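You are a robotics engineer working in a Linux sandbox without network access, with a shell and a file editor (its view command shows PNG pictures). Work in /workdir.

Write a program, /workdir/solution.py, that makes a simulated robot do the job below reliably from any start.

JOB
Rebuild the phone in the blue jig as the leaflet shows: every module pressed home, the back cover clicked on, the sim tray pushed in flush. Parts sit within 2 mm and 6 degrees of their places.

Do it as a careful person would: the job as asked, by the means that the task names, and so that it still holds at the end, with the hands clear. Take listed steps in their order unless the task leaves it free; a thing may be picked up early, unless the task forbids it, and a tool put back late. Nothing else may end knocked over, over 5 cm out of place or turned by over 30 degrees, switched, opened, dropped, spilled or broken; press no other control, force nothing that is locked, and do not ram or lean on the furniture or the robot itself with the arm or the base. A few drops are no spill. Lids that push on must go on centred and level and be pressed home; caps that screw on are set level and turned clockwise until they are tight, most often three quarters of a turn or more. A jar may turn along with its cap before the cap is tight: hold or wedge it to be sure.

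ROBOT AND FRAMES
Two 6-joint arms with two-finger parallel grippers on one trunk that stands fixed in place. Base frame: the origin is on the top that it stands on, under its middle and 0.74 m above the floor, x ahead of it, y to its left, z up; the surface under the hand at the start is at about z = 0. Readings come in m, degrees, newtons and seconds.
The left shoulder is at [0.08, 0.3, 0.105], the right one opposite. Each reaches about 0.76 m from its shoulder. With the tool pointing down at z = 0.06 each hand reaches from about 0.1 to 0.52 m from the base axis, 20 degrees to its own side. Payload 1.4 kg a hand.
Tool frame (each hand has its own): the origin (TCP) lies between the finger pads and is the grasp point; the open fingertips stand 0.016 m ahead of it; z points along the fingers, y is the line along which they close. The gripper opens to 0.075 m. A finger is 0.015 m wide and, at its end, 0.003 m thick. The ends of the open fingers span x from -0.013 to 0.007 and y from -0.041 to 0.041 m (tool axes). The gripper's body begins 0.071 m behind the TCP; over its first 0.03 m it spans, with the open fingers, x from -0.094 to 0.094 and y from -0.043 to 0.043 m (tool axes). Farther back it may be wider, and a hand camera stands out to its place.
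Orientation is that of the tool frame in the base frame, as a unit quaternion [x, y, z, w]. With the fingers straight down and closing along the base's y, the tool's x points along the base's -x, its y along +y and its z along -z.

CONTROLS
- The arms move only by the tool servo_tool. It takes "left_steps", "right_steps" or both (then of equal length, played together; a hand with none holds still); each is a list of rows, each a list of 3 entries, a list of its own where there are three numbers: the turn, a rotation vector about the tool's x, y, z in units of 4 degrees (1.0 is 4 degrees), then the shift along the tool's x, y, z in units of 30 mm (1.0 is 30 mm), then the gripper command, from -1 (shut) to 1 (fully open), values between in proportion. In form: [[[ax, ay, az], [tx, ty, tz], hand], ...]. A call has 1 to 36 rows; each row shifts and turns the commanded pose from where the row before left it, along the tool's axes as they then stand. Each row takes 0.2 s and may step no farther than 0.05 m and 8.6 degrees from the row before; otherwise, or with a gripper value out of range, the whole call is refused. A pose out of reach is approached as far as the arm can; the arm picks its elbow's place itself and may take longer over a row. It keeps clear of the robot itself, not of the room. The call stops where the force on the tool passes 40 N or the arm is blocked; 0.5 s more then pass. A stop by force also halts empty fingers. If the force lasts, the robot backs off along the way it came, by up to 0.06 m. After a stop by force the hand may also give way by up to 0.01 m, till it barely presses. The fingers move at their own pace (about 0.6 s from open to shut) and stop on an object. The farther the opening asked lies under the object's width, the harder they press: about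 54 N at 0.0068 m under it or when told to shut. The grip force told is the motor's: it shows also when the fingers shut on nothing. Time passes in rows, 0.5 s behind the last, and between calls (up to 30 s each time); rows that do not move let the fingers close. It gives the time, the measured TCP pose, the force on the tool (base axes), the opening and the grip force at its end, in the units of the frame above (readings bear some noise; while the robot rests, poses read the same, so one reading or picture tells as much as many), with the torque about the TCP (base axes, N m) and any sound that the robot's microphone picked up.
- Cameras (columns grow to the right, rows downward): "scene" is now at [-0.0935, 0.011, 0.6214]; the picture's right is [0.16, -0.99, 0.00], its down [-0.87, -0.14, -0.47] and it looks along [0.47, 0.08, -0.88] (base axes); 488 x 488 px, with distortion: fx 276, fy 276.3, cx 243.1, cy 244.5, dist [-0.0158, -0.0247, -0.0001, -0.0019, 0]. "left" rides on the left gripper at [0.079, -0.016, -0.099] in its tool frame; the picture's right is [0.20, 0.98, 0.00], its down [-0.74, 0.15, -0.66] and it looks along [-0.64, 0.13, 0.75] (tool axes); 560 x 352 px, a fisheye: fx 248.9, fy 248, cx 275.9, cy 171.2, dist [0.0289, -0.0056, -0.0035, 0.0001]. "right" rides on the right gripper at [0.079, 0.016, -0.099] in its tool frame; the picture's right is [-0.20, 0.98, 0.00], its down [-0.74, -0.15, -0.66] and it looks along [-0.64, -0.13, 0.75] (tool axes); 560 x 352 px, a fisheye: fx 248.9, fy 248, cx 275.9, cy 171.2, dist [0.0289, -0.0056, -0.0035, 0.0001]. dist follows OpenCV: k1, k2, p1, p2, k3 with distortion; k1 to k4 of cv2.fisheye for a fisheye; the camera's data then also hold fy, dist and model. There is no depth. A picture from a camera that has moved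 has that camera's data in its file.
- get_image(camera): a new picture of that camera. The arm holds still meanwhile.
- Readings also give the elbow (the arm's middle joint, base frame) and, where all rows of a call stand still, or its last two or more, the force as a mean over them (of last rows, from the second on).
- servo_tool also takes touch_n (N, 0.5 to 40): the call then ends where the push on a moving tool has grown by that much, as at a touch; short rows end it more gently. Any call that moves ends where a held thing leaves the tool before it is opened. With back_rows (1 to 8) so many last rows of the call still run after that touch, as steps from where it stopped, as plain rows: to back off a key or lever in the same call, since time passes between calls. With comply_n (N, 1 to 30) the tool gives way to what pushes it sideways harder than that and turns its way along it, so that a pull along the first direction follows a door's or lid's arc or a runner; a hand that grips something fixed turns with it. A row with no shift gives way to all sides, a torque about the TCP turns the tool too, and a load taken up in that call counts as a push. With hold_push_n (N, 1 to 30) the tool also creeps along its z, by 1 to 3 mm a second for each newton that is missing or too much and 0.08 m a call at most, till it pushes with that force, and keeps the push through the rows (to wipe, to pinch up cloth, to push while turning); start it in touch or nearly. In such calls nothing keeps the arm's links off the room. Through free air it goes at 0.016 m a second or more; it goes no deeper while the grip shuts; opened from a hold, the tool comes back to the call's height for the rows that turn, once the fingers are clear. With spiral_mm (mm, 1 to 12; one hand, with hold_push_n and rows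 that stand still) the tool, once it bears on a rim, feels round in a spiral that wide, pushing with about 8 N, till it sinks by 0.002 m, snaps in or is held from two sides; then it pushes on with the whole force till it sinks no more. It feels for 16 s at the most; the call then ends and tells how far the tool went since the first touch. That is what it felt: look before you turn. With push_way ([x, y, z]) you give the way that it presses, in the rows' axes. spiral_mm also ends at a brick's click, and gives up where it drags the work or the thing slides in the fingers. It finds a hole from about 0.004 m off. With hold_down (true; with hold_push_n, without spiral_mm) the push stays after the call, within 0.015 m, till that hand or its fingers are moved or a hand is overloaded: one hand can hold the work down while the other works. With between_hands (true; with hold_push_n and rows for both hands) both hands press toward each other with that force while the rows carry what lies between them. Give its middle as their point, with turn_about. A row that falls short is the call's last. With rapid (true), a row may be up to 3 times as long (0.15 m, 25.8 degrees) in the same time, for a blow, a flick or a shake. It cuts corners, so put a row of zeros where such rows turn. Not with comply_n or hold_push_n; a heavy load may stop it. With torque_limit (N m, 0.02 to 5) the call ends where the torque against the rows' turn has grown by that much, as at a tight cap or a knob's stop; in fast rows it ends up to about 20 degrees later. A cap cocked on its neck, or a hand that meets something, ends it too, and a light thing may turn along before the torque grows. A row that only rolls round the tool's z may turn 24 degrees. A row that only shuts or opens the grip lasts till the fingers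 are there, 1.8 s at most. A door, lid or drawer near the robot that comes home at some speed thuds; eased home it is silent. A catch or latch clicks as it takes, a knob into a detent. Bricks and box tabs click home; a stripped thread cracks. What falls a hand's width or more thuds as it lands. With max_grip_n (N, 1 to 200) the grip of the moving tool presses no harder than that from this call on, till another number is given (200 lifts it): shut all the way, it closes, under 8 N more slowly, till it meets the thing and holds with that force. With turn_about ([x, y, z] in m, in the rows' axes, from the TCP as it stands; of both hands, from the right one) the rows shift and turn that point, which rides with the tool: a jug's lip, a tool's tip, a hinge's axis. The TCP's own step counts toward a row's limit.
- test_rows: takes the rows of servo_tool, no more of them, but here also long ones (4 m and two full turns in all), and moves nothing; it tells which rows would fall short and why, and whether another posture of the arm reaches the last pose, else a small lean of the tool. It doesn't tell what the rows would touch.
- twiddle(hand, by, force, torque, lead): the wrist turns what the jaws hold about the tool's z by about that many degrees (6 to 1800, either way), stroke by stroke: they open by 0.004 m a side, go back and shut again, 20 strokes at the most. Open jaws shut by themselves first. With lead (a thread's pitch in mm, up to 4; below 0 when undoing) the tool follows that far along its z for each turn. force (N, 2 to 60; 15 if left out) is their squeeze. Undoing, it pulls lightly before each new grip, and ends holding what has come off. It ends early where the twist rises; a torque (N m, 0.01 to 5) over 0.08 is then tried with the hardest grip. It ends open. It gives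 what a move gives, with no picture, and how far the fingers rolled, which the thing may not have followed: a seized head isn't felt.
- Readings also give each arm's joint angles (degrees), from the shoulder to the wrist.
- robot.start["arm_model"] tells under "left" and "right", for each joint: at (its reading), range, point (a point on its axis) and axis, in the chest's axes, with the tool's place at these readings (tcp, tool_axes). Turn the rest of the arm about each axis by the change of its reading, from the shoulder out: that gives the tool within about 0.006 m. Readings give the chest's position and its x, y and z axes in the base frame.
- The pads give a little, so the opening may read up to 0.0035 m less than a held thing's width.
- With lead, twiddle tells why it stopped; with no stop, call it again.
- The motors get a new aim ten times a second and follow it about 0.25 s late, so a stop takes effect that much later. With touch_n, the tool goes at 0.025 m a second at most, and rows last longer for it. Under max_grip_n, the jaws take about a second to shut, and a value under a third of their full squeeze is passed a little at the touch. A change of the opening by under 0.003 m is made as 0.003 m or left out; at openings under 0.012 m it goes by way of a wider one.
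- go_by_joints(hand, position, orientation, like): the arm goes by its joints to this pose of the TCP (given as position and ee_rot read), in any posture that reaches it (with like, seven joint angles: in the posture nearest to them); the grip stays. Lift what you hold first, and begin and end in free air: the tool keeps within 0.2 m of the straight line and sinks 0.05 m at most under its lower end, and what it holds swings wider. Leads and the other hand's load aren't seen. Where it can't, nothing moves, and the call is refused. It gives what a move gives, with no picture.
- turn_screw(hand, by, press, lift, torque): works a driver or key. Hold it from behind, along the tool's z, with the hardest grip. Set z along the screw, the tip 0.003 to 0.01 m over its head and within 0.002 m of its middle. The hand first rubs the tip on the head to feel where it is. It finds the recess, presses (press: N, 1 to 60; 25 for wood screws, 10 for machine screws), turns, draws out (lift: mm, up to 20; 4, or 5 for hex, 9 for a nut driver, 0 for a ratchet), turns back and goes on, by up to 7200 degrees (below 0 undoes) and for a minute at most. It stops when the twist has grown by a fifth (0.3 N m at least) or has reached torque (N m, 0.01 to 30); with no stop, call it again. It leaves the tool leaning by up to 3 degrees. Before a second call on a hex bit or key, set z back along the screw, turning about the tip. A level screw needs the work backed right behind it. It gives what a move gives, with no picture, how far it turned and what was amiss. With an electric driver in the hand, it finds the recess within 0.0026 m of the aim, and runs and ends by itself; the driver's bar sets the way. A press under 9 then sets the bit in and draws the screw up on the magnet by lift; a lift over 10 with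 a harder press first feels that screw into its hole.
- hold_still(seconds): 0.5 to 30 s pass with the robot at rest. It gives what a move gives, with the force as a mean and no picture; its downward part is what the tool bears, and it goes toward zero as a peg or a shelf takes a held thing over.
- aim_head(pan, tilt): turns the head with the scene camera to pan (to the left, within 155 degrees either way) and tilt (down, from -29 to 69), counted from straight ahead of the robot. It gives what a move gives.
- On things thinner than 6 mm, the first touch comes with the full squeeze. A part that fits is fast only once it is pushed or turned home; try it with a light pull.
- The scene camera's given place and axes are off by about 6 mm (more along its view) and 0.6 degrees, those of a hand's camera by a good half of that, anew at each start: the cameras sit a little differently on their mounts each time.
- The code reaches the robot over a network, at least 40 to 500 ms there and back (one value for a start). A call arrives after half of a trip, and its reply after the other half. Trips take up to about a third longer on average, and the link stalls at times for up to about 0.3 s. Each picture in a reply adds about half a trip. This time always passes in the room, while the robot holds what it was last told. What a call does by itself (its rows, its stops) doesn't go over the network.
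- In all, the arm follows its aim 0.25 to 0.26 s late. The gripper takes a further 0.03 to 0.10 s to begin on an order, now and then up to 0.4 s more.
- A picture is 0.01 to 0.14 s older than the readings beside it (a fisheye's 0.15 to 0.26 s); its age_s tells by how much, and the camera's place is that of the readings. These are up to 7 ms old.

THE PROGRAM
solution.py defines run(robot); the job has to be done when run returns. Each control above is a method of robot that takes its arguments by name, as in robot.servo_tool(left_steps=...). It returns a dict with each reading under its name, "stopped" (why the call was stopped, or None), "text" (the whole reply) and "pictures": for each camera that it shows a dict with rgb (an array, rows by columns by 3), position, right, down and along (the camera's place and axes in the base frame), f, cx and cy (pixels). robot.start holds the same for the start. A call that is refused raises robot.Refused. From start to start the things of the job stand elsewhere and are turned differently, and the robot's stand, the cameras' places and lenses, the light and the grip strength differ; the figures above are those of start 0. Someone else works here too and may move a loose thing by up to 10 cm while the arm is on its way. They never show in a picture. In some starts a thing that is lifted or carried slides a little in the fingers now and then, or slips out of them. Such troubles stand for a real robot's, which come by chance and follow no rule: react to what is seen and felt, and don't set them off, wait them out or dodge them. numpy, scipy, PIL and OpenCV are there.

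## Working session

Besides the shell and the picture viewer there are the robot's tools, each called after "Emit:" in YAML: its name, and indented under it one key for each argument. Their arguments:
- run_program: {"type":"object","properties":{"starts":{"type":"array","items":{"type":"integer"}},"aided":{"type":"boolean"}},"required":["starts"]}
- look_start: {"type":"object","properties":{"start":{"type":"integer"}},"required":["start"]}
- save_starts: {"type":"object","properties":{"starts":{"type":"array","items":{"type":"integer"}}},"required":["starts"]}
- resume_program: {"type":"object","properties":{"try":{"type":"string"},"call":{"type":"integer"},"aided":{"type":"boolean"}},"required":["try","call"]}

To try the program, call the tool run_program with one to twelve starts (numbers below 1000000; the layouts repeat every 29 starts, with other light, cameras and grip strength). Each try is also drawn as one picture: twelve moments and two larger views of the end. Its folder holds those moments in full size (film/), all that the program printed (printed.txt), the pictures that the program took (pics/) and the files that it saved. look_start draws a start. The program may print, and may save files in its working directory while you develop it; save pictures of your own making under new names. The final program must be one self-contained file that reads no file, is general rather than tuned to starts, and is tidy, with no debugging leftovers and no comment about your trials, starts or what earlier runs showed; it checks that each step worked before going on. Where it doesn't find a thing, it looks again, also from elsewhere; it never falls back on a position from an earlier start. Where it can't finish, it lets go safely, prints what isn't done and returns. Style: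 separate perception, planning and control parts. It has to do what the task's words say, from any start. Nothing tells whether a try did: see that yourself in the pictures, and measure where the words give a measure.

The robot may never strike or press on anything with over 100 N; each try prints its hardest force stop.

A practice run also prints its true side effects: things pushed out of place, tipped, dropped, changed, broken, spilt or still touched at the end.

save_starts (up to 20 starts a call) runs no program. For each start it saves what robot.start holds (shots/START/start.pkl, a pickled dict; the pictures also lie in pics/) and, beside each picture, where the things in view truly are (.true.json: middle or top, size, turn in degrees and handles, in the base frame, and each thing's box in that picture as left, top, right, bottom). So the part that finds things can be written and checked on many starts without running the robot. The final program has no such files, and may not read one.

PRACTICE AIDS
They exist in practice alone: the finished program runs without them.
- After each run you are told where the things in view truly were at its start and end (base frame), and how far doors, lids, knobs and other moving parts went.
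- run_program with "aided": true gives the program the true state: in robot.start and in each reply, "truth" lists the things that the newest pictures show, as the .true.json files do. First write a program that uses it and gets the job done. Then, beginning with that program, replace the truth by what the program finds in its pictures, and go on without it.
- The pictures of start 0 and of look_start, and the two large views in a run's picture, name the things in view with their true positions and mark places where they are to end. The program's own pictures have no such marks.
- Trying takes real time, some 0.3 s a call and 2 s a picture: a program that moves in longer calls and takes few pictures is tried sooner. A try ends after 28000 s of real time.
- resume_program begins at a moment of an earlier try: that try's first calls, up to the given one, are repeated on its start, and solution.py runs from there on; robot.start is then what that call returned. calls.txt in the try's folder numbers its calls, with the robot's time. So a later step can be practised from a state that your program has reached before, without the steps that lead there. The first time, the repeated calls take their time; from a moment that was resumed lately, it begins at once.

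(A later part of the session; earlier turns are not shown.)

```bash
cd /workdir; d=$(ls -d runs/* | tail -1); ls $d; cut -c1-220 $d/printed.txt | grep -v '^pic'; grep '^pic' $d/printed.txt | head -3
```

```text
calls.txt
film
film.png
log.pkl
pics
printed.txt
solution.py
/workdir/runs/004_start1 2 True
right goal [ 0.35 -0.2   0.1 ] cmd [-48.5  97.2 -28.2] err [ 0.2 -0.5 -0.7] [-0.11  0.23 -0.23] None [1.3, 0.4, 1.1] op 0.075 1.9 rt 1.3 []
right goal [0.35  0.045 0.09 ] cmd [ -0.2 245.5  -9.3] err [ -1.  -15.1   5.7] [ 0.69 -0.57  0.23] None [-3.7, -4.0, -1.0] op 0.075 4.5 rt 1.5 ['right hand out of reach, approached as far as the arm can: row 9 (row 9: jo
right goal [0.37  0.045 0.065] cmd [ 21.   15.1 -30.7] err [-9.2 -6.5  4. ] [ 0.11 -0.23  0.  ] None [0.2, 2.3, 1.4] op 0.075 5.7 rt 0.7 ['right hand out of reach, approached as far as the arm can: row 2 (row 2: joint 4 
right goal [0.36  0.085 0.06 ] cmd [-0.8 46.5 -9. ] err [  1.  -45.9   7.7] [  0.13 -15.23   0.1 ] None [-0.3, 0.4, -0.7] op 0.075 7.0 rt 0.7 ['right hand out of reach, approached as far as the arm can: row 1 (row 1: joi
right goal [0.36  0.005 0.06 ] cmd [ -1.  -34.1  -7.7] err [ 0.9 26.3  2.4] [  0.46 -12.82  -0.06] None [-1.6, -0.7, 0.0] op 0.075 8.4 rt 0.9 ['right hand out of reach, approached as far as the arm can: row 1 (row 1: joi
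right goal [0.35  0.045 0.06 ] cmd [-10.9  13.7  -2.4] err [  9.6 -13.7   2.8] [  0.25 -22.48   0.06] None [1.8, 1.7, 0.4] op 0.075 9.8 rt 0.7 ['right hand out of reach, approached as far as the arm can: row 1 (row 1: jo
right goal [0.36  0.075 0.065] cmd [ 0.4 43.7  2.2] err [-2.4 -4.3 -7.6] [-0.72  1.36  0.11] None [-2.7, -2.9, -2.0] op 0.075 12.2 rt 1.2 []
right goal [0.33  0.075 0.065] cmd [-27.6   4.3   7.6] err [3.2 4.7 5.8] [ 0.62 -0.86 -0.02] None [1.3, -0.1, 0.2] op 0.075 14.8 rt 1.4 []
right goal [0.36  0.075 0.065] cmd [26.8 -4.7 -5.8] err [-7.7 -3.3 -5.7] [ 1.58 -6.02 -6.94] None [4.7, 6.3, 0.6] op 0.075 17.5 rt 2.2 ['right hand out of reach, approached as far as the arm can: row 8 (row 8: joint 4 at
right goal [0.33  0.045 0.065] cmd [-22.3 -26.7   5.7] err [3.5 1.8 5. ] [ 1.13 -0.81 -0.16] None [-0.8, -1.2, -0.4] op 0.075 21.0 rt 2.1 []
right goal [0.33  0.115 0.065] cmd [-3.5 68.2 -5. ] err [  1.2 -50.6   7.8] [ 1.3  -0.97  0.32] None [-1.4, -1.4, -0.8] op 0.075 22.4 rt 0.8 ['right hand out of reach, approached as far as the arm can: row 1 (row 1: join
right goal [0.33  0.045 0.065] cmd [ -1.2 -19.4  -7.8] err [-0.8 17.6  1.1] [20.65 -0.75  0.46] None [0.7, 0.1, -1.1] op 0.075 23.8 rt 1.0 ['right hand out of reach, approached as far as the arm can: row 1 (row 1: joint 
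right goal [0.33  0.105 0.065] cmd [ 0.8 42.4 -1.1] err [ -0.4 -41.8   3.6] [20.49 -0.88  0.65] None [-4.5, -6.2, -1.3] op 0.075 25.3 rt 0.8 ['right hand out of reach, approached as far as the arm can: row 1 (row 1: join
right goal [0.31  0.075 0.065] cmd [-19.6  11.8  -3.6] err [ 0.4  0.2 -4.1] [-0.31  0.15 -0.41] None [0.6, 1.3, 0.1] op 0.075 28.1 rt 1.6 []
right goal [0.29  0.045 0.065] cmd [-20.4 -30.2   4.1] err [-0.   0.6  1.2] [-0.14 -0.21  0.05] None [0.6, 0.8, 1.3] op 0.075 30.9 rt 1.6 []
right goal [0.33  0.045 0.08 ] cmd [40.  -0.6 13.8] err [-2.   0.   2.9] [ 0.41 -0.08  0.32] None [-2.0, -1.2, -0.7] op 0.075 34.7 rt 2.0 []
right goal [0.33  0.045 0.08 ] cmd [ 2.   0.  -2.9] err [-1.8 -1.9 -0.6] [ 0.41 -0.57 60.21] None [4.5, 6.1, 1.0] op 0.075 36.8 rt 1.6 ['right hand out of reach, approached as far as the arm can: row 4 (row 4: joint 4 at
right goal [0.36  0.015 0.065] cmd [ 31.8 -28.1 -14.4] err [ 0.4  0.5 -1.2] [-0.38  0.28  0.23] None [1.5, 0.5, -0.4] op 0.075 41.8 rt 3.5 []
right goal [ 0.339 -0.194  0.09 ] cmd [ -21.4 -209.5   26.2] err [ 0.5  0.4 -1.3] [ 0.26 -0.19 -0.26] None [0.7, 1.0, -0.3] op 0.075 45.1 rt 1.9 []
right goal [ 0.419 -0.174  0.055] cmd [ 79.5  19.6 -33.7] err [-2.   0.1  2.2] [ 0.15 -0.21 -0.02] None [-0.8, -0.4, 0.4] op 0.075 46.9 rt 1.3 []
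right goal [ 0.339 -0.194  0.055] cmd [-78.  -20.1  -2.2] err [ 1.3 -0.5 -1.4] [ 0.13 -0.1  -0.13] None [1.9, -0.8, 0.4] op 0.075 49.1 rt 1.6 []
right goal [ 0.409 -0.194  0.055] cmd [68.7  0.5  1.4] err [-15.7   0.8   3.8] [ 1.02 -4.53  0.06] None [0.8, 1.2, 0.6] op 0.075 50.9 rt 1.2 ['right hand out of reach, approached as far as the arm can: row 3 (row 3: join
right goal [ 0.329 -0.214  0.055] cmd [-64.3 -20.8  -3.8] err [ 0.5 -0.9 -5. ] [-0.22  0.21  0.14] None [1.3, 0.0, 0.4] op 0.075 53.1 rt 1.5 []
right goal [ 0.359 -0.194  0.055] cmd [29.5 20.9  5. ] err [-0.1 -0.7  2.2] [ 0.26  0.45 -0.33] None [1.3, 0.5, 0.3] op 0.075 56.3 rt 2.6 []
right goal [ 0.369 -0.164  0.055] cmd [10.1 30.7 -2.2] err [-1.3  0.1  0.2] [ 0.21 -0.14  0.  ] None [-0.8, -1.2, -0.3] op 0.075 59.5 rt 2.3 []
right goal [ 0.369 -0.164  0.055] cmd [ 1.3 -0.1 -0.2] err [ 1.4 -0.8 -1.3] [-0.27  0.21  0.01] None [0.3, 0.2, -0.6] op 0.075 62.5 rt 2.3 []
right goal [ 0.289 -0.194  0.055] cmd [-81.4 -29.2   1.3] err [ 1.3  1.2 -0.2] [ 0.3  -0.37  0.26] None [0.6, -1.2, 0.0] op 0.075 64.8 rt 1.7 []
right goal [ 0.339 -0.194  0.055] cmd [48.7 -1.2  0.2] err [-3.  -1.1  1. ] [-0.57  0.07 -0.23] None [-1.9, -0.1, -0.8] op 0.075 67.3 rt 1.8 []
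right goal [ 0.339 -0.194  0.07 ] cmd [ 3.   1.1 14. ] err [ 0.5 -0.2 -0.7] [0.54 0.21 0.15] None [-1.4, -0.9, -0.3] op 0.075 71.6 rt 3.0 []
right goal [ 0.379 -0.234  0.055] cmd [ 39.5 -39.8 -14.3] err [ 1.3  1.  -0.1] [-0.09  0.07  0.2 ] None [-1.2, 0.2, -0.3] op 0.075 75.8 rt 2.8 []
right goal [ 0.309 -0.254  0.055] cmd [-71.3 -21.    0.1] err [ 0.4 -0.3 -0.5] [-0.2  -0.28 -0.05] None [1.4, 0.2, 0.6] op 0.075 78.0 rt 1.8 []
right goal [ 0.339 -0.194  0.09 ] cmd [29.6 60.3 35.5] err [-1.1 -0.8  0.4] [ 0.11 -0.23 -0.46] None [-0.7, -0.3, -0.6] op 0.075 81.8 rt 2.2 []
right goal [ 0.339 -0.194  0.09 ] cmd [ 1.1  0.8 -0.4] err [ 0.3 -0.4 -0.6] [0.   0.23 0.  ] None [-0.9, -1.0, -0.8] op 0.075 83.6 rt 1.1 []
right goal [ 0.339 -0.194  0.09 ] cmd [-0.3  0.4  0.6] err [-0.1 -0.2 -0.2] [-0.    0.34  0.23] None [-1.8, -0.7, 0.1] op 0.06 85.8 rt 1.4 []
right goal [ 0.339 -0.194  0.09 ] cmd [0.1 0.2 0.2] err [ 0.2  0.3 -0.9] [-0.    0.11  0.11] None [0.6, -0.4, -0.5] op 0.045 88.0 rt 1.0 []
right goal [ 0.339 -0.194  0.09 ] cmd [-0.2 -0.3  0.9] err [-0.3  0.3 -0.2] [ 0.11 -0.23  0.  ] None [0.2, 0.7, -0.1] op 0.03 90.3 rt 1.1 []
right goal [ 0.339 -0.194  0.09 ] cmd [ 0.3 -0.3  0.2] err [-0.6 -0.4  1.2] [ 0.11 -0.23  0.  ] None [-1.3, 0.7, 0.3] op 0.015 92.5 rt 1.1 []
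right goal [ 0.339 -0.194  0.09 ] cmd [ 0.6  0.4 -1.2] err [-0.4  0.3  0.8] [-0.23 -0.23 -0.  ] None [-1.1, -1.3, -0.7] op 0.0 94.7 rt 1.2 []
right goal [ 0.3388 -0.1937  0.0908] cmd [0.2 0.  0. ] err [0.3 0.2 0.2] [0. 0. 0.] None [-1.2, -0.5, -0.1] op 0.0 96.5 rt 1.0 []
right goal [ 0.3393 -0.1935  0.091 ] cmd [0.2 0.  0. ] err [-0.2  0.   0. ] [0. 0. 0.] None [-1.6, -0.6, -0.2] op 0.0 97.8 rt 1.1 []
right goal [ 0.3393 -0.1935  0.091 ] cmd [0.2 0.  0. ] err [ 0.2  0.1 -0.2] [-0.11 -0.   -0.  ] None [-1.8, -0.7, 0.3] op 0.0 99.2 rt 0.8 []
right goal [ 0.34   -0.1934  0.0908] cmd [0.5 0.  0. ] err [-0.5  0.   0. ] [0. 0. 0.] None [-1.3, -1.1, 0.1] op 0.0 100.6 rt 1.0 []
right goal [ 0.34   -0.1934  0.0908] cmd [0.5 0.  0. ] err [ 0.3 -0.1 -0.7] [ 0.    0.11 -0.11] None [-1.4, -0.5, -0.2] op 0.0 102.0 rt 0.8 []
right goal [ 0.3413 -0.1935  0.0901] cmd [1. 0. 0.] err [0.2 0.5 0.2] [-0.   -0.11  0.  ] None [-1.4, -0.2, -0.9] op 0.0 103.4 rt 1.7 []
right goal [ 0.3435 -0.193   0.0903] cmd [2. 0. 0.] err [0.4 0.5 0.4] [ 0.11 -0.11  0.  ] None [-1.4, 0.0, -1.4] op 0.0 104.8 rt 1.2 []
right goal [ 0.3437 -0.1925  0.0907] cmd [-0.2  0.   0. ] err [0.2 0.  0. ] [0. 0. 0.] None [-1.9, 0.4, -0.3] op 0.0 106.2 rt 1.1 []
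right goal [ 0.3437 -0.1925  0.0907] cmd [-0.2  0.   0. ] err [ 0.2 -0.3  0. ] [0. 0. 0.] None [-0.4, 0.7, -0.2] op 0.0 107.6 rt 1.0 []
right goal [ 0.3434 -0.1928  0.0907] cmd [-0.5  0.   0. ] err [0.5 0.  0. ] [0. 0. 0.] None [-1.9, -0.6, 0.3] op 0.0 109.0 rt 1.4 []
right goal [ 0.3434 -0.1928  0.0907] cmd [-0.5  0.   0. ] err [0.3 0.4 0. ] [-0.    0.    0.11] None [0.4, -0.6, 0.5] op 0.0 110.5 rt 0.9 []
right goal [ 0.3427 -0.1924  0.0907] cmd [-1.  0.  0.] err [ 0.2 -0.6 -0.8] [-0.11  0.23 -0.  ] None [0.6, 0.8, -0.2] op 0.0 111.9 rt 0.8 []
right goal [ 0.3409 -0.193   0.0899] cmd [-2.  0.  0.] err [-0.8 -0.3 -0.6] [ 0.    0.23 -0.  ] None [0.6, 0.4, 0.3] op 0.0 113.2 rt 0.8 []
right goal [ 0.3401 -0.1933  0.0893] cmd [0. 0. 0.] err [0. 0. 0.] [0. 0. 0.] None [0.8, 0.3, -0.6] op 0.0 114.6 rt 1.4 []
right goal [ 0.3401 -0.1933  0.0893] cmd [0. 0. 0.] err [0. 0. 0.] [-0.   -0.11  0.  ] None [1.0, 0.2, 0.4] op 0.0 116.0 rt 0.9 []
right goal [ 0.3401 -0.1931  0.0893] cmd [0.  0.2 0. ] err [ 0.  -0.2  0.1] [0. 0. 0.] None [1.2, 0.9, -0.4] op 0.0 117.4 rt 0.8 []
right goal [ 0.3401 -0.1931  0.0894] cmd [0.  0.2 0. ] err [ 0.  -0.2  0. ] [0. 0. 0.] None [1.3, 0.4, 0.2] op 0.0 118.8 rt 0.8 []
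right goal [ 0.3401 -0.1931  0.0894] cmd [0.  0.2 0. ] err [ 0.  -0.2  0. ] [0. 0. 0.] None [1.6, 0.2, -0.7] op 0.0 120.1 rt 0.9 []
right goal [ 0.3401 -0.1928  0.0894] cmd [0.  0.5 0. ] err [-0.1  0.   0. ] [0. 0. 0.] None [-1.0, 0.1, -0.1] op 0.0 121.5 rt 1.4 []
right goal [ 0.34   -0.1923  0.0894] cmd [0.  0.5 0. ] err [ 0.  -0.1  0. ] [0. 0. 0.] None [0.1, -0.2, -0.1] op 0.0 122.9 rt 1.0 []
right goal [ 0.34   -0.1914  0.0894] cmd [0. 1. 0.] err [ 0.3 -0.7  0.3] [0. 0. 0.] None [0.2, -0.1, 1.0] op 0.0 124.3 rt 1.1 []
right goal [ 0.3403 -0.1901  0.0897] cmd [0. 2. 0.] err [-0.7  0.5  0.6] [0. 0. 0.] None [-0.9, 0.3, -0.1] op 0.0 125.7 rt 1.1 []
right goal [ 0.3396 -0.1898  0.0903] cmd [ 0.  -0.2  0. ] err [0.  0.2 0. ] [0. 0. 0.] None [-1.4, -0.6, -1.2] op 0.0 127.1 rt 0.9 []
right goal [ 0.3396 -0.1898  0.0903] cmd [ 0.  -0.2  0. ] err [0.  0.2 0. ] [0. 0. 0.] None [-0.7, -0.3, -0.3] op 0.0 128.4 rt 1.4 []
right goal [ 0.3396 -0.1901  0.0903] cmd [ 0.  -0.5  0. ] err [0.1 0.2 0. ] [0. 0. 0.] None [-0.9, -0.6, -0.4] op 0.0 129.8 rt 1.1 []
right goal [ 0.3397 -0.1904  0.0903] cmd [ 0.  -0.5  0. ] err [0.3 0.2 0.1] [0. 0. 0.] None [-0.2, -0.9, -0.5] op 0.0 131.2 rt 1.0 []
right goal [ 0.34   -0.1912  0.0904] cmd [ 0. -1.  0.] err [0.1 0.6 0. ] [0. 0. 0.] None [-0.7, 0.4, 0.0] op 0.0 132.6 rt 1.2 []
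right goal [ 0.3401 -0.1926  0.0904] cmd [ 0. -2.  0.] err [ 0.2  0.  -0.1] [0. 0. 0.] None [0.6, 0.0, 0.6] op 0.0 134.1 rt 1.0 []
right goal [ 0.3403 -0.1926  0.0903] cmd [0. 0. 0.] err [ 0.  -0.1  0. ] [0. 0. 0.] None [-0.1, 0.5, -0.3] op 0.0 135.4 rt 1.3 []
right goal [ 0.3403 -0.1927  0.0903] cmd [0. 0. 0.] err [0. 0. 0.] [0. 0. 0.] None [-0.2, 0.5, 1.0] op 0.0 136.9 rt 0.8 []
right goal [ 0.3403 -0.1927  0.0905] cmd [0.  0.  0.2] err [ 0.   0.  -0.2] [0. 0. 0.] None [0.0, -0.1, 0.1] op 0.0 138.2 rt 0.8 []
right goal [ 0.3403 -0.1927  0.0905] cmd [0.  0.  0.2] err [ 0.   0.  -0.2] [0. 0. 0.] None [0.9, 0.4, 0.1] op 0.0 139.6 rt 0.9 []
right goal [ 0.3403 -0.1927  0.0905] cmd [0.  0.  0.2] err [ 0.  -0.1 -0.2] [0. 0. 0.] None [0.8, 0.5, -0.4] op 0.0 141.0 rt 0.9 []
right goal [ 0.3403 -0.1928  0.0908] cmd [0.  0.  0.5] err [-0.4 -0.1 -0.4] [ 0.    0.11 -0.  ] None [0.3, 0.5, -0.1] op 0.0 142.4 rt 0.8 []
right goal [ 0.3399 -0.1929  0.0909] cmd [0.  0.  0.5] err [-0.3  0.3 -0.2] [ 0.    0.11 -0.  ] None [0.3, -0.2, -0.8] op 0.0 143.8 rt 1.4 []
right goal [ 0.3396 -0.1926  0.0917] cmd [0. 0. 1.] err [ 0.  0. -1.] [0. 0. 0.] None [-0.4, 0.4, -0.5] op 0.0 145.1 rt 0.9 []
right goal [ 0.3396 -0.1926  0.0927] cmd [0. 0. 2.] err [-0.2  0.   0.5] [0.   0.   0.11] None [-0.3, -0.3, -1.2] op 0.0 146.5 rt 1.1 []
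right goal [ 0.3394 -0.1926  0.093 ] cmd [ 0.   0.  -0.2] err [0.  0.  0.3] [0. 0. 0.] None [-0.5, -0.3, -0.5] op 0.0 147.9 rt 1.1 []
right goal [ 0.3394 -0.1926  0.0931] cmd [ 0.   0.  -0.2] err [ 0.1 -0.1  0.2] [-0.   -0.   -0.11] None [-0.4, -0.5, -0.1] op 0.0 149.3 rt 1.1 []
right goal [ 0.3395 -0.1927  0.0928] cmd [ 0.   0.  -0.5] err [0.1 0.  0.5] [0. 0. 0.] None [0.0, -0.2, -0.2] op 0.0 150.7 rt 1.1 []
right goal [ 0.3396 -0.1927  0.0928] cmd [ 0.   0.  -0.5] err [0.3 0.1 0.4] [ 0.   -0.11  0.  ] None [-0.2, -0.7, 0.5] op 0.0 152.1 rt 1.7 []
right goal [ 0.3399 -0.1926  0.0922] cmd [ 0.  0. -1.] err [0.4 0.1 0.4] [-0.   -0.11  0.  ] None [0.9, 0.1, 0.6] op 0.0 153.5 rt 0.8 []
right goal [ 0.3403 -0.1925  0.0906] cmd [ 0.  0. -2.] err [ 0.3 -0.1  1.1] [0. 0. 0.] None [-0.2, -0.6, 0.4] op 0.0 154.9 rt 0.8 []
right goal [ 0.3406 -0.1926  0.0917] cmd [0. 0. 0.] err [ 0.   0.  -0.1] [0. 0. 0.] None [1.0, 0.1, 0.8] op 0.0 156.3 rt 0.8 []
right goal [ 0.3406 -0.1926  0.0916] cmd [0. 0. 0.] err [ 0.  -0.1  0. ] [0. 0. 0.] None [0.1, 0.5, 0.4] op 0.0 157.7 rt 0.8 []
left goal [0.344 0.253 0.09 ] cmd [-54.4 -44.1 -36.6] err [0.3 1.2 0.4] [-0.23  0.34 -0.  ] None [1.7, -0.1, -0.1] op 0.075 159.4 rt 1.2 []
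left goal [0.424 0.253 0.055] cmd [ 79.7  -1.2 -35.4] err [-0.4 -1.5  1.2] [ 0.11 -0.69  0.  ] None [-2.1, -0.2, -0.3] op 0.075 161.2 rt 1.6 []
left goal [0.344 0.253 0.055] cmd [-79.6   1.5  -1.2] err [ 0.5  1.5 -1.2] [ 0.23  0.46 -0.11] None [0.8, -0.4, 0.6] op 0.075 163.5 rt 1.3 []
left goal [0.414 0.253 0.055] cmd [69.5 -1.5  1.2] err [-12.   -2.4   1.1] [-0.06 -3.79 -0.34] None [-6.6, 1.3, -1.4] op 0.075 165.3 rt 0.9 ['left hand out of reach, approached as far as the arm can: row 3 (row 3: joint 
left goal [0.334 0.253 0.055] cmd [-68.    2.4  -1.1] err [ 0.   2.4 -1.2] [0.04 0.51 0.23] None [3.1, 0.0, 0.3] op 0.075 167.4 rt 1.2 []
left goal [0.364 0.253 0.055] cmd [30.  -2.4  1.2] err [ 0.4 -1.   0. ] [ 0.   -0.02  0.  ] None [0.6, -0.2, 0.1] op 0.075 170.6 rt 1.8 []
left goal [0.324 0.233 0.055] cmd [-40.4 -19.    0. ] err [0.8 0.  0.2] [-0.23  0.01  0.28] None [1.3, 0.9, 0.6] op 0.075 172.6 rt 1.0 []
left goal [0.374 0.223 0.055] cmd [ 49.2 -10.   -0.2] err [-1.9  0.2  0.3] [-0.03 -0.36  0.18] None [-1.3, 1.0, -0.6] op 0.075 176.0 rt 1.8 []
left goal [0.384 0.213 0.055] cmd [ 11.9 -10.2  -0.3] err [ 2.  -0.3 -1.1] [ 0.24  0.41 -0.16] None [1.3, 0.0, 0.3] op 0.075 179.1 rt 2.1 []
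left goal [0.314 0.213 0.055] cmd [-72.    0.3   1.1] err [-1.6  1.6  0.3] [ 0.    0.16 -0.32] None [0.8, -0.7, 0.4] op 0.075 181.2 rt 1.2 []
left goal [0.364 0.253 0.055] cmd [51.6 38.4 -0.3] err [ 0.3 -1.3  0.8] [ 0.08 -0.7   0.19] None [-0.3, 0.2, -0.2] op 0.075 183.8 rt 1.4 []
left goal [0.344 0.253 0.07 ] cmd [-20.3   1.3  14.2] err [-0.6  0.1  0. ] [-0.11  0.23 -0.23] None [-2.2, 0.0, -1.1] op 0.075 188.3 rt 2.8 []
left goal [0.384 0.293 0.055] cmd [ 40.6  39.9 -15. ] err [-0.1 -0.5 -0.3] [-0.08  0.24 -0.4 ] None [0.8, -0.3, -0.1] op 0.075 192.4 rt 2.6 []
left goal [0.314 0.293 0.055] cmd [-69.9   0.5   0.3] err [-0.4 -0.6 -0.2] [-0.    0.32  0.32] None [1.1, 0.0, -0.1] op 0.075 194.7 rt 1.2 []
left goal [0.344 0.253 0.09 ] cmd [ 30.4 -39.4  35.2] err [0.5 1.  1.3] [-0.11 -0.69  0.46] None [-1.9, 0.9, -0.1] op 0.075 198.9 rt 2.6 []
left goal [0.33  0.075 0.09 ] cmd [ -14.5 -179.    -1.3] err [-1.   0.3 -1.1] [ 0.    0.46 -0.34] None [-1.6, 0.6, -0.5] op 0.075 201.3 rt 1.5 []
left goal [0.37  0.075 0.065] cmd [ 41.   -0.3 -23.9] err [-0.8 -1.2  1.7] [-0.34 -0.34 -0.23] None [-0.7, 0.4, -0.6] op 0.075 202.8 rt 1.1 []
left goal [0.31  0.075 0.065] cmd [-59.2   1.2  -1.7] err [ 1.2  0.7 -1.8] [0.55 0.57 0.15] None [0.3, 0.0, -0.6] op 0.075 205.4 rt 1.8 []
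left goal [0.31  0.075 0.06 ] cmd [-1.2 -0.7 -3.2] err [0.  0.7 0.4] [-0.18 -0.18  0.42] None [0.1, -0.9, 0.6] op 0.075 207.6 rt 1.2 []
left goal [0.35  0.045 0.065] cmd [ 40.  -30.7   4.6] err [-0.8 -1.   1.4] [ 0.19 -0.45 -0.28] None [-1.3, 1.0, -0.7] op 0.075 211.2 rt 2.2 []
left goal [0.33  0.045 0.065] cmd [-19.2   1.   -1.4] err [ 0.6  0.5 -2.3] [0.4  0.57 0.4 ] None [0.5, -1.1, 0.4] op 0.075 214.2 rt 2.2 []
left goal [0.33  0.045 0.065] cmd [-0.6 -0.5  2.3] err [0.4 0.3 2.3] [-2.35 -0.34 -0.39] None [-0.8, 1.0, -0.5] op 0.075 216.4 rt 1.9 []
left goal [ 0.33  -0.015  0.065] cmd [ -0.4 -60.3  -2.3] err [-0.7  0.7 -3.6] [ 1.05  0.08 -0.  ] None [-0.5, 0.2, -0.9] op 0.075 218.6 rt 1.7 []
left goal [0.3   0.025 0.065] cmd [-29.3  39.3   3.6] err [ 1.  -1.1  0.3] [-0.62  0.02  0.13] None [1.2, -0.7, 0.2] op 0.075 221.8 rt 2.3 []
pic 0 jig rt 1.7
pic 1 jig rt 1.0
pic 2 jig rt 1.1
```

```bash
cd /workdir; cat > dev/view.py <<'E'
import pickle,sys,cv2,numpy as np
def load(run): return pickle.load(open(f'/workdir/runs/{run}/log.pkl','rb'))
def mont(ims,cols,path,k=1.0,labels=None):
    out=[]
    for i,im in enumerate(ims):
        im=np.ascontiguousarray(im[...,::-1]) if im.ndim==3 else cv2.cvtColor(im,cv2.COLOR_GRAY2BGR)
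        if k!=1: im=cv2.resize(im,None,fx=k,fy=k,interpolation=cv2.INTER_CUBIC if k>1 else cv2.INTER_AREA)
        if labels is not None: cv2.putText(im,str(labels[i]),(4,16),0,0.55,(0,255,255),2)
        out.append(im)
    H=max(o.shape[0] for o in out); W=max(o.shape[1] for o in out)
    out=[cv2.copyMakeBorder(o,0,H-o.shape[0],0,W-o.shape[1],cv2.BORDER_CONSTANT) for o in out]
    while len(out)%cols: out.append(np.zeros_like(out[0]))
    cv2.imwrite(path,np.vstack([np.hstack(out[i:i+cols]) for i in range(0,len(out),cols)]))
E
cd dev; python3 -c "
from view import *
L=load('004_start1')['log']
ids=[0,5,6,7,8,12,13,15,47,48,49,50,51,52,53,54]
mont([L[i]['pic']['rgb'][::-1,::-1][110:] for i in ids],3,'/tmp/a.png',1.15,ids)
"
```

```text
(no output)
```

View /tmp/a.png

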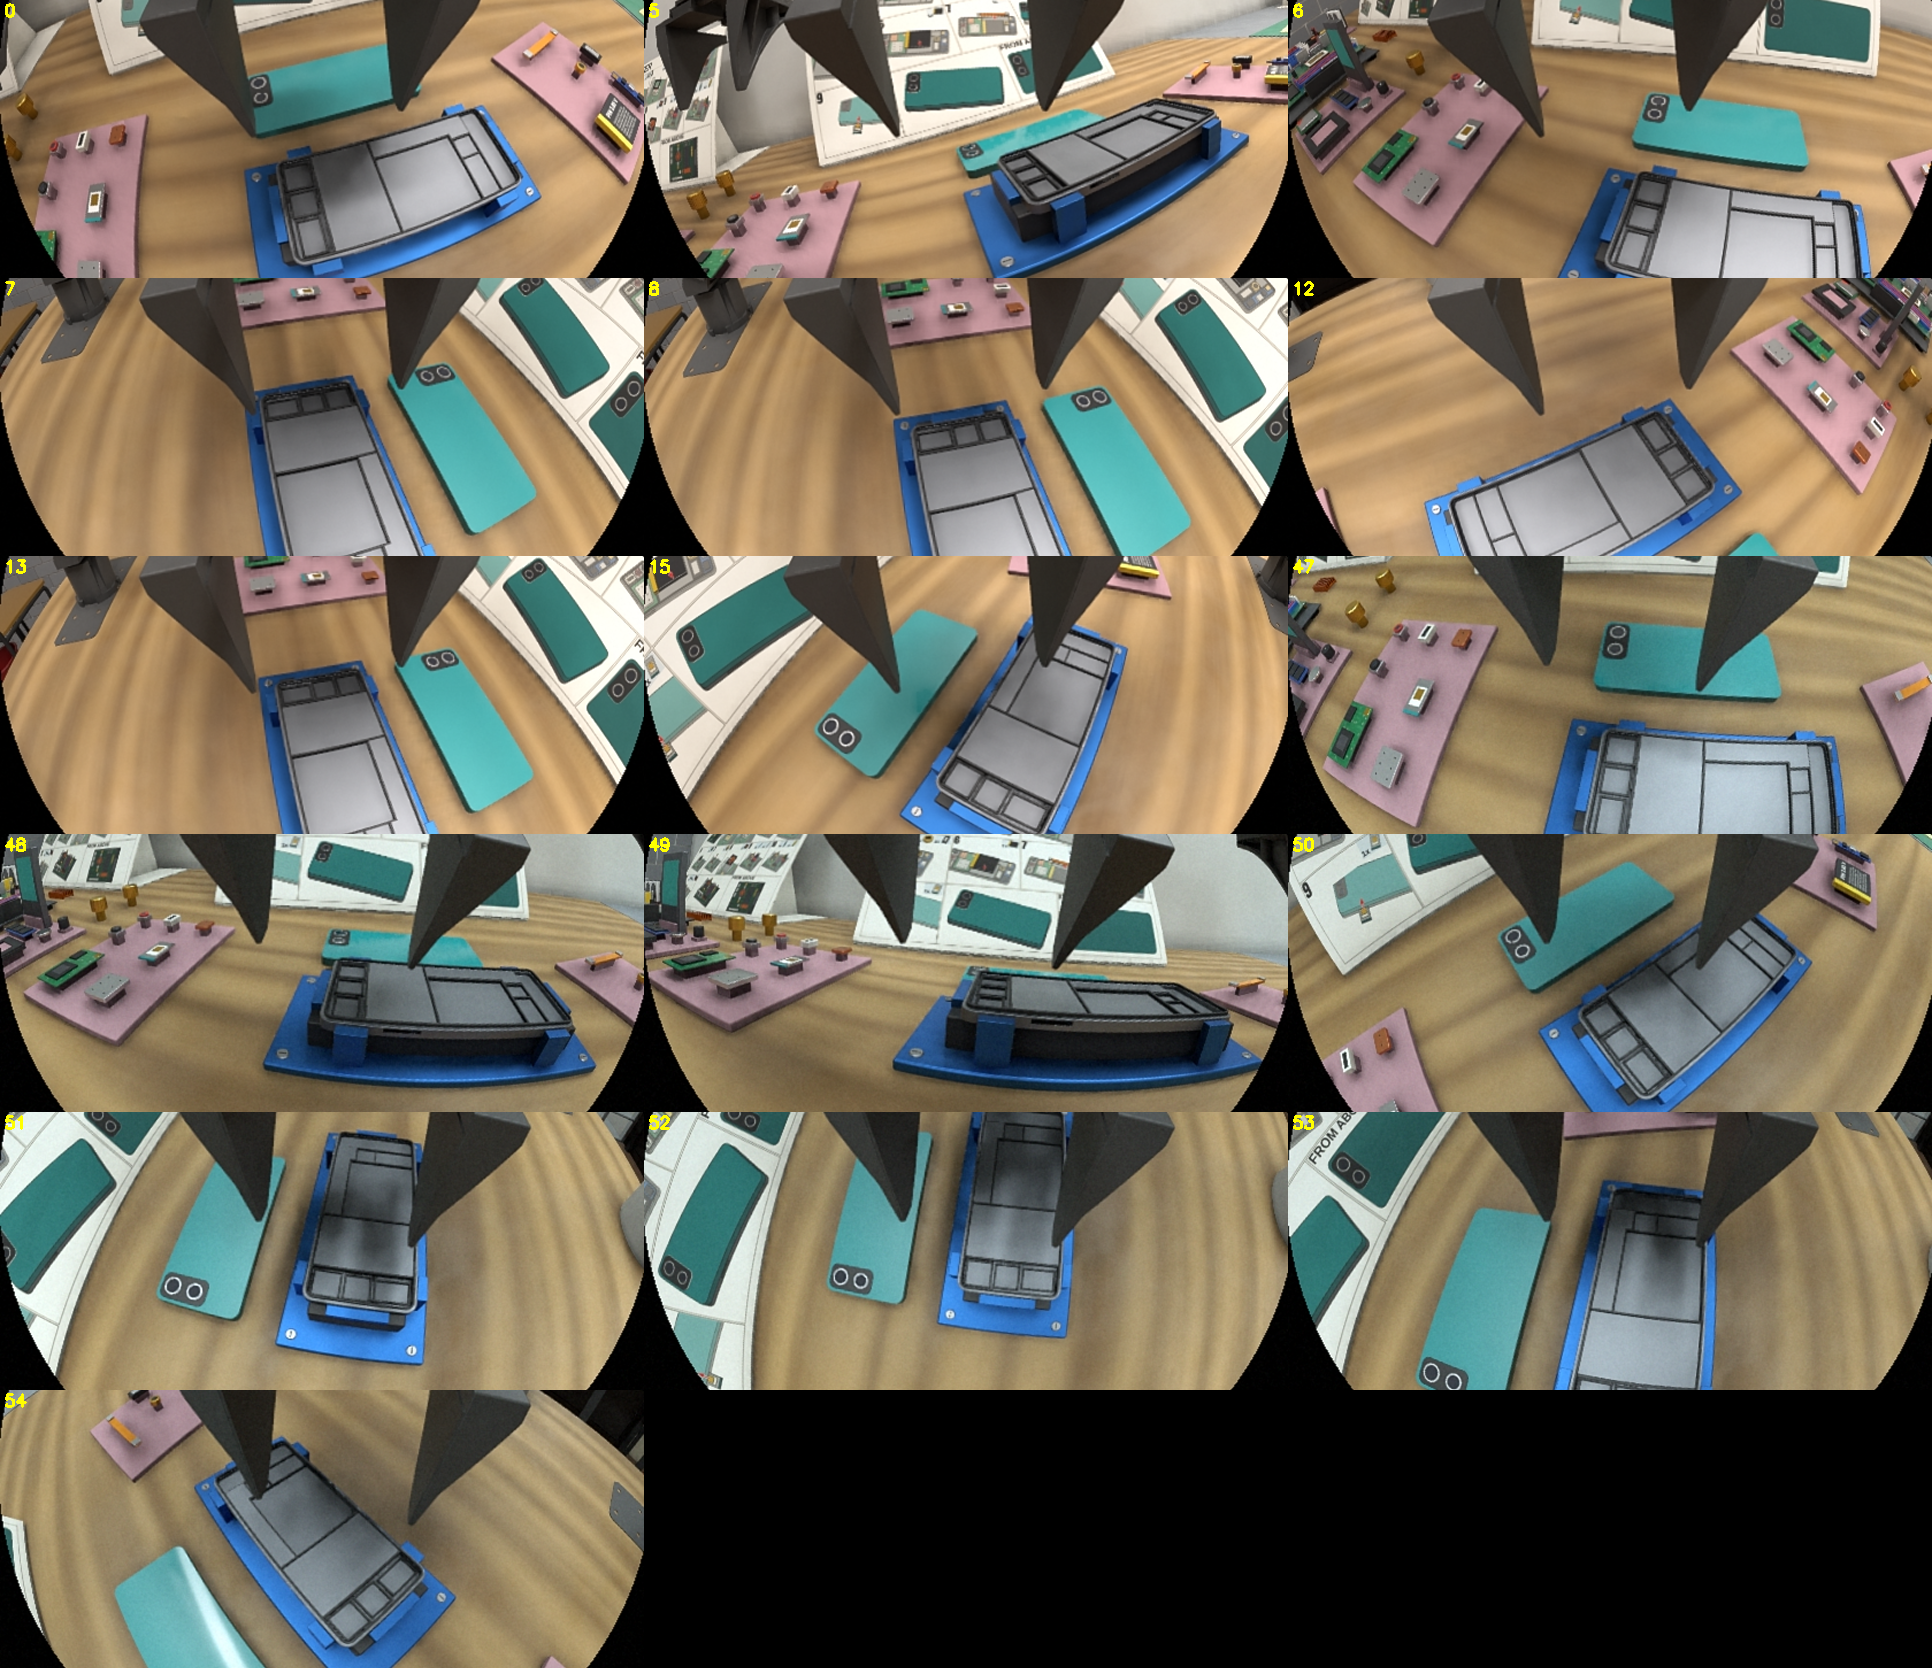

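```bash
cd /workdir/dev; python3 -c "
from view import *
L=load('004_start1')['log']
def crop(i,x0,y0,x1,y1): return L[i]['pic']['rgb'][::-1,::-1][y0:y1,x0:x1]
def gam(im): return (255*(im/255.)**0.7).astype(np.uint8)
mont([gam(crop(0,205,190,480,352)),gam(crop(48,225,205,520,352)),gam(crop(12,110,195,400,352)),gam(crop(49,210,215,520,352))],2,'/tmp/a.png',3.3)
"
```

```text
(no output)
```

View /tmp/a.png

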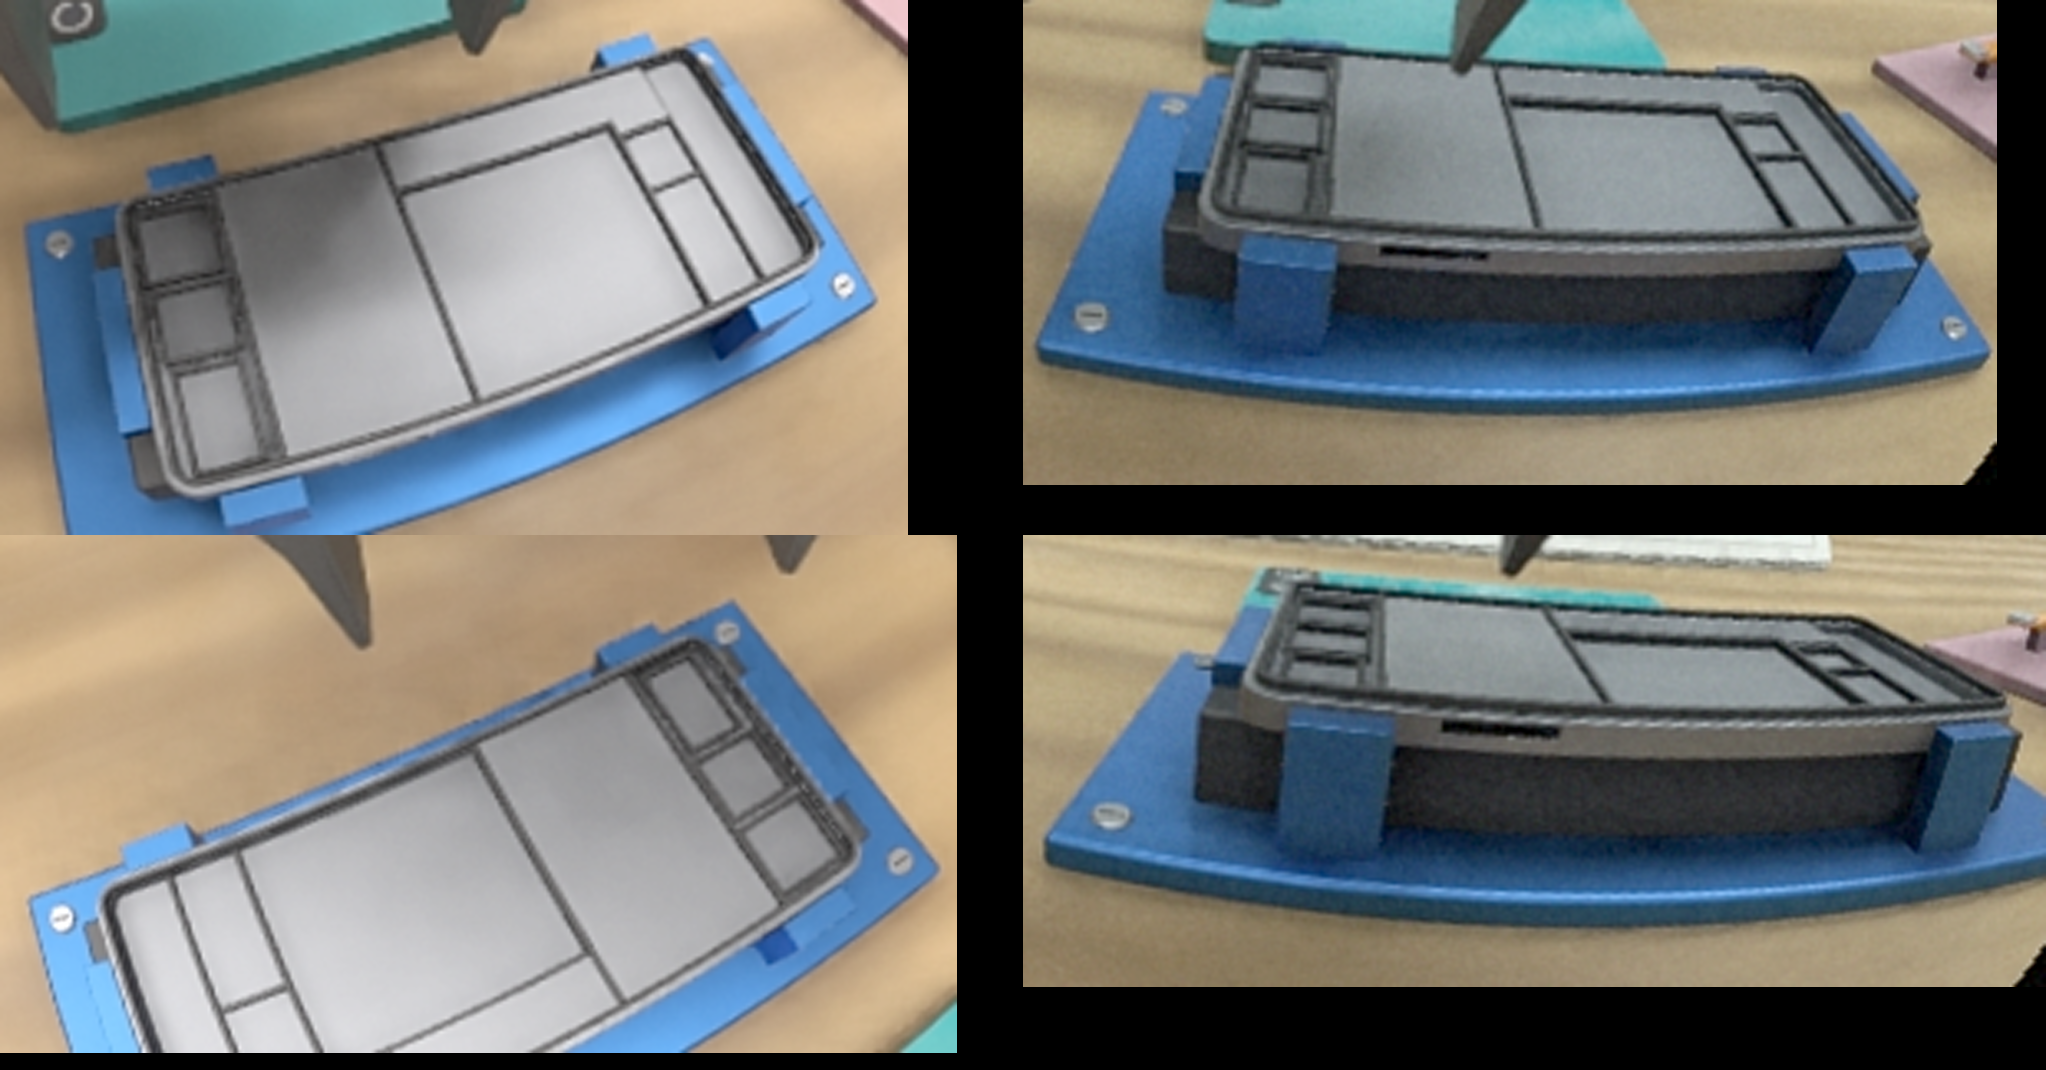

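```bash
cd /workdir/dev; python3 -c "
from view import *
L=load('004_start1')['log']
def crop(i,x0,y0,x1,y1): return L[i]['pic']['rgb'][::-1,::-1][y0:y1,x0:x1]
def gam(im): return (255*(im/255.)**0.8).astype(np.uint8)
ids=[16,17,19,20,23,24,26,27]
mont([gam(crop(i,130,170,460,352)) for i in ids],2,'/tmp/a.png',2.9,ids)
ids=[34,35,37,38,39,41,42,43]
mont([gam(crop(i,110,170,440,352)) for i in ids],2,'/tmp/b.png',2.9,ids)
ids=[28,30,32,33]
mont([gam(crop(i,110,30,440,280)) for i in ids],4,'/tmp/c.png',1.45,ids)
"
```

```text
(no output)
```

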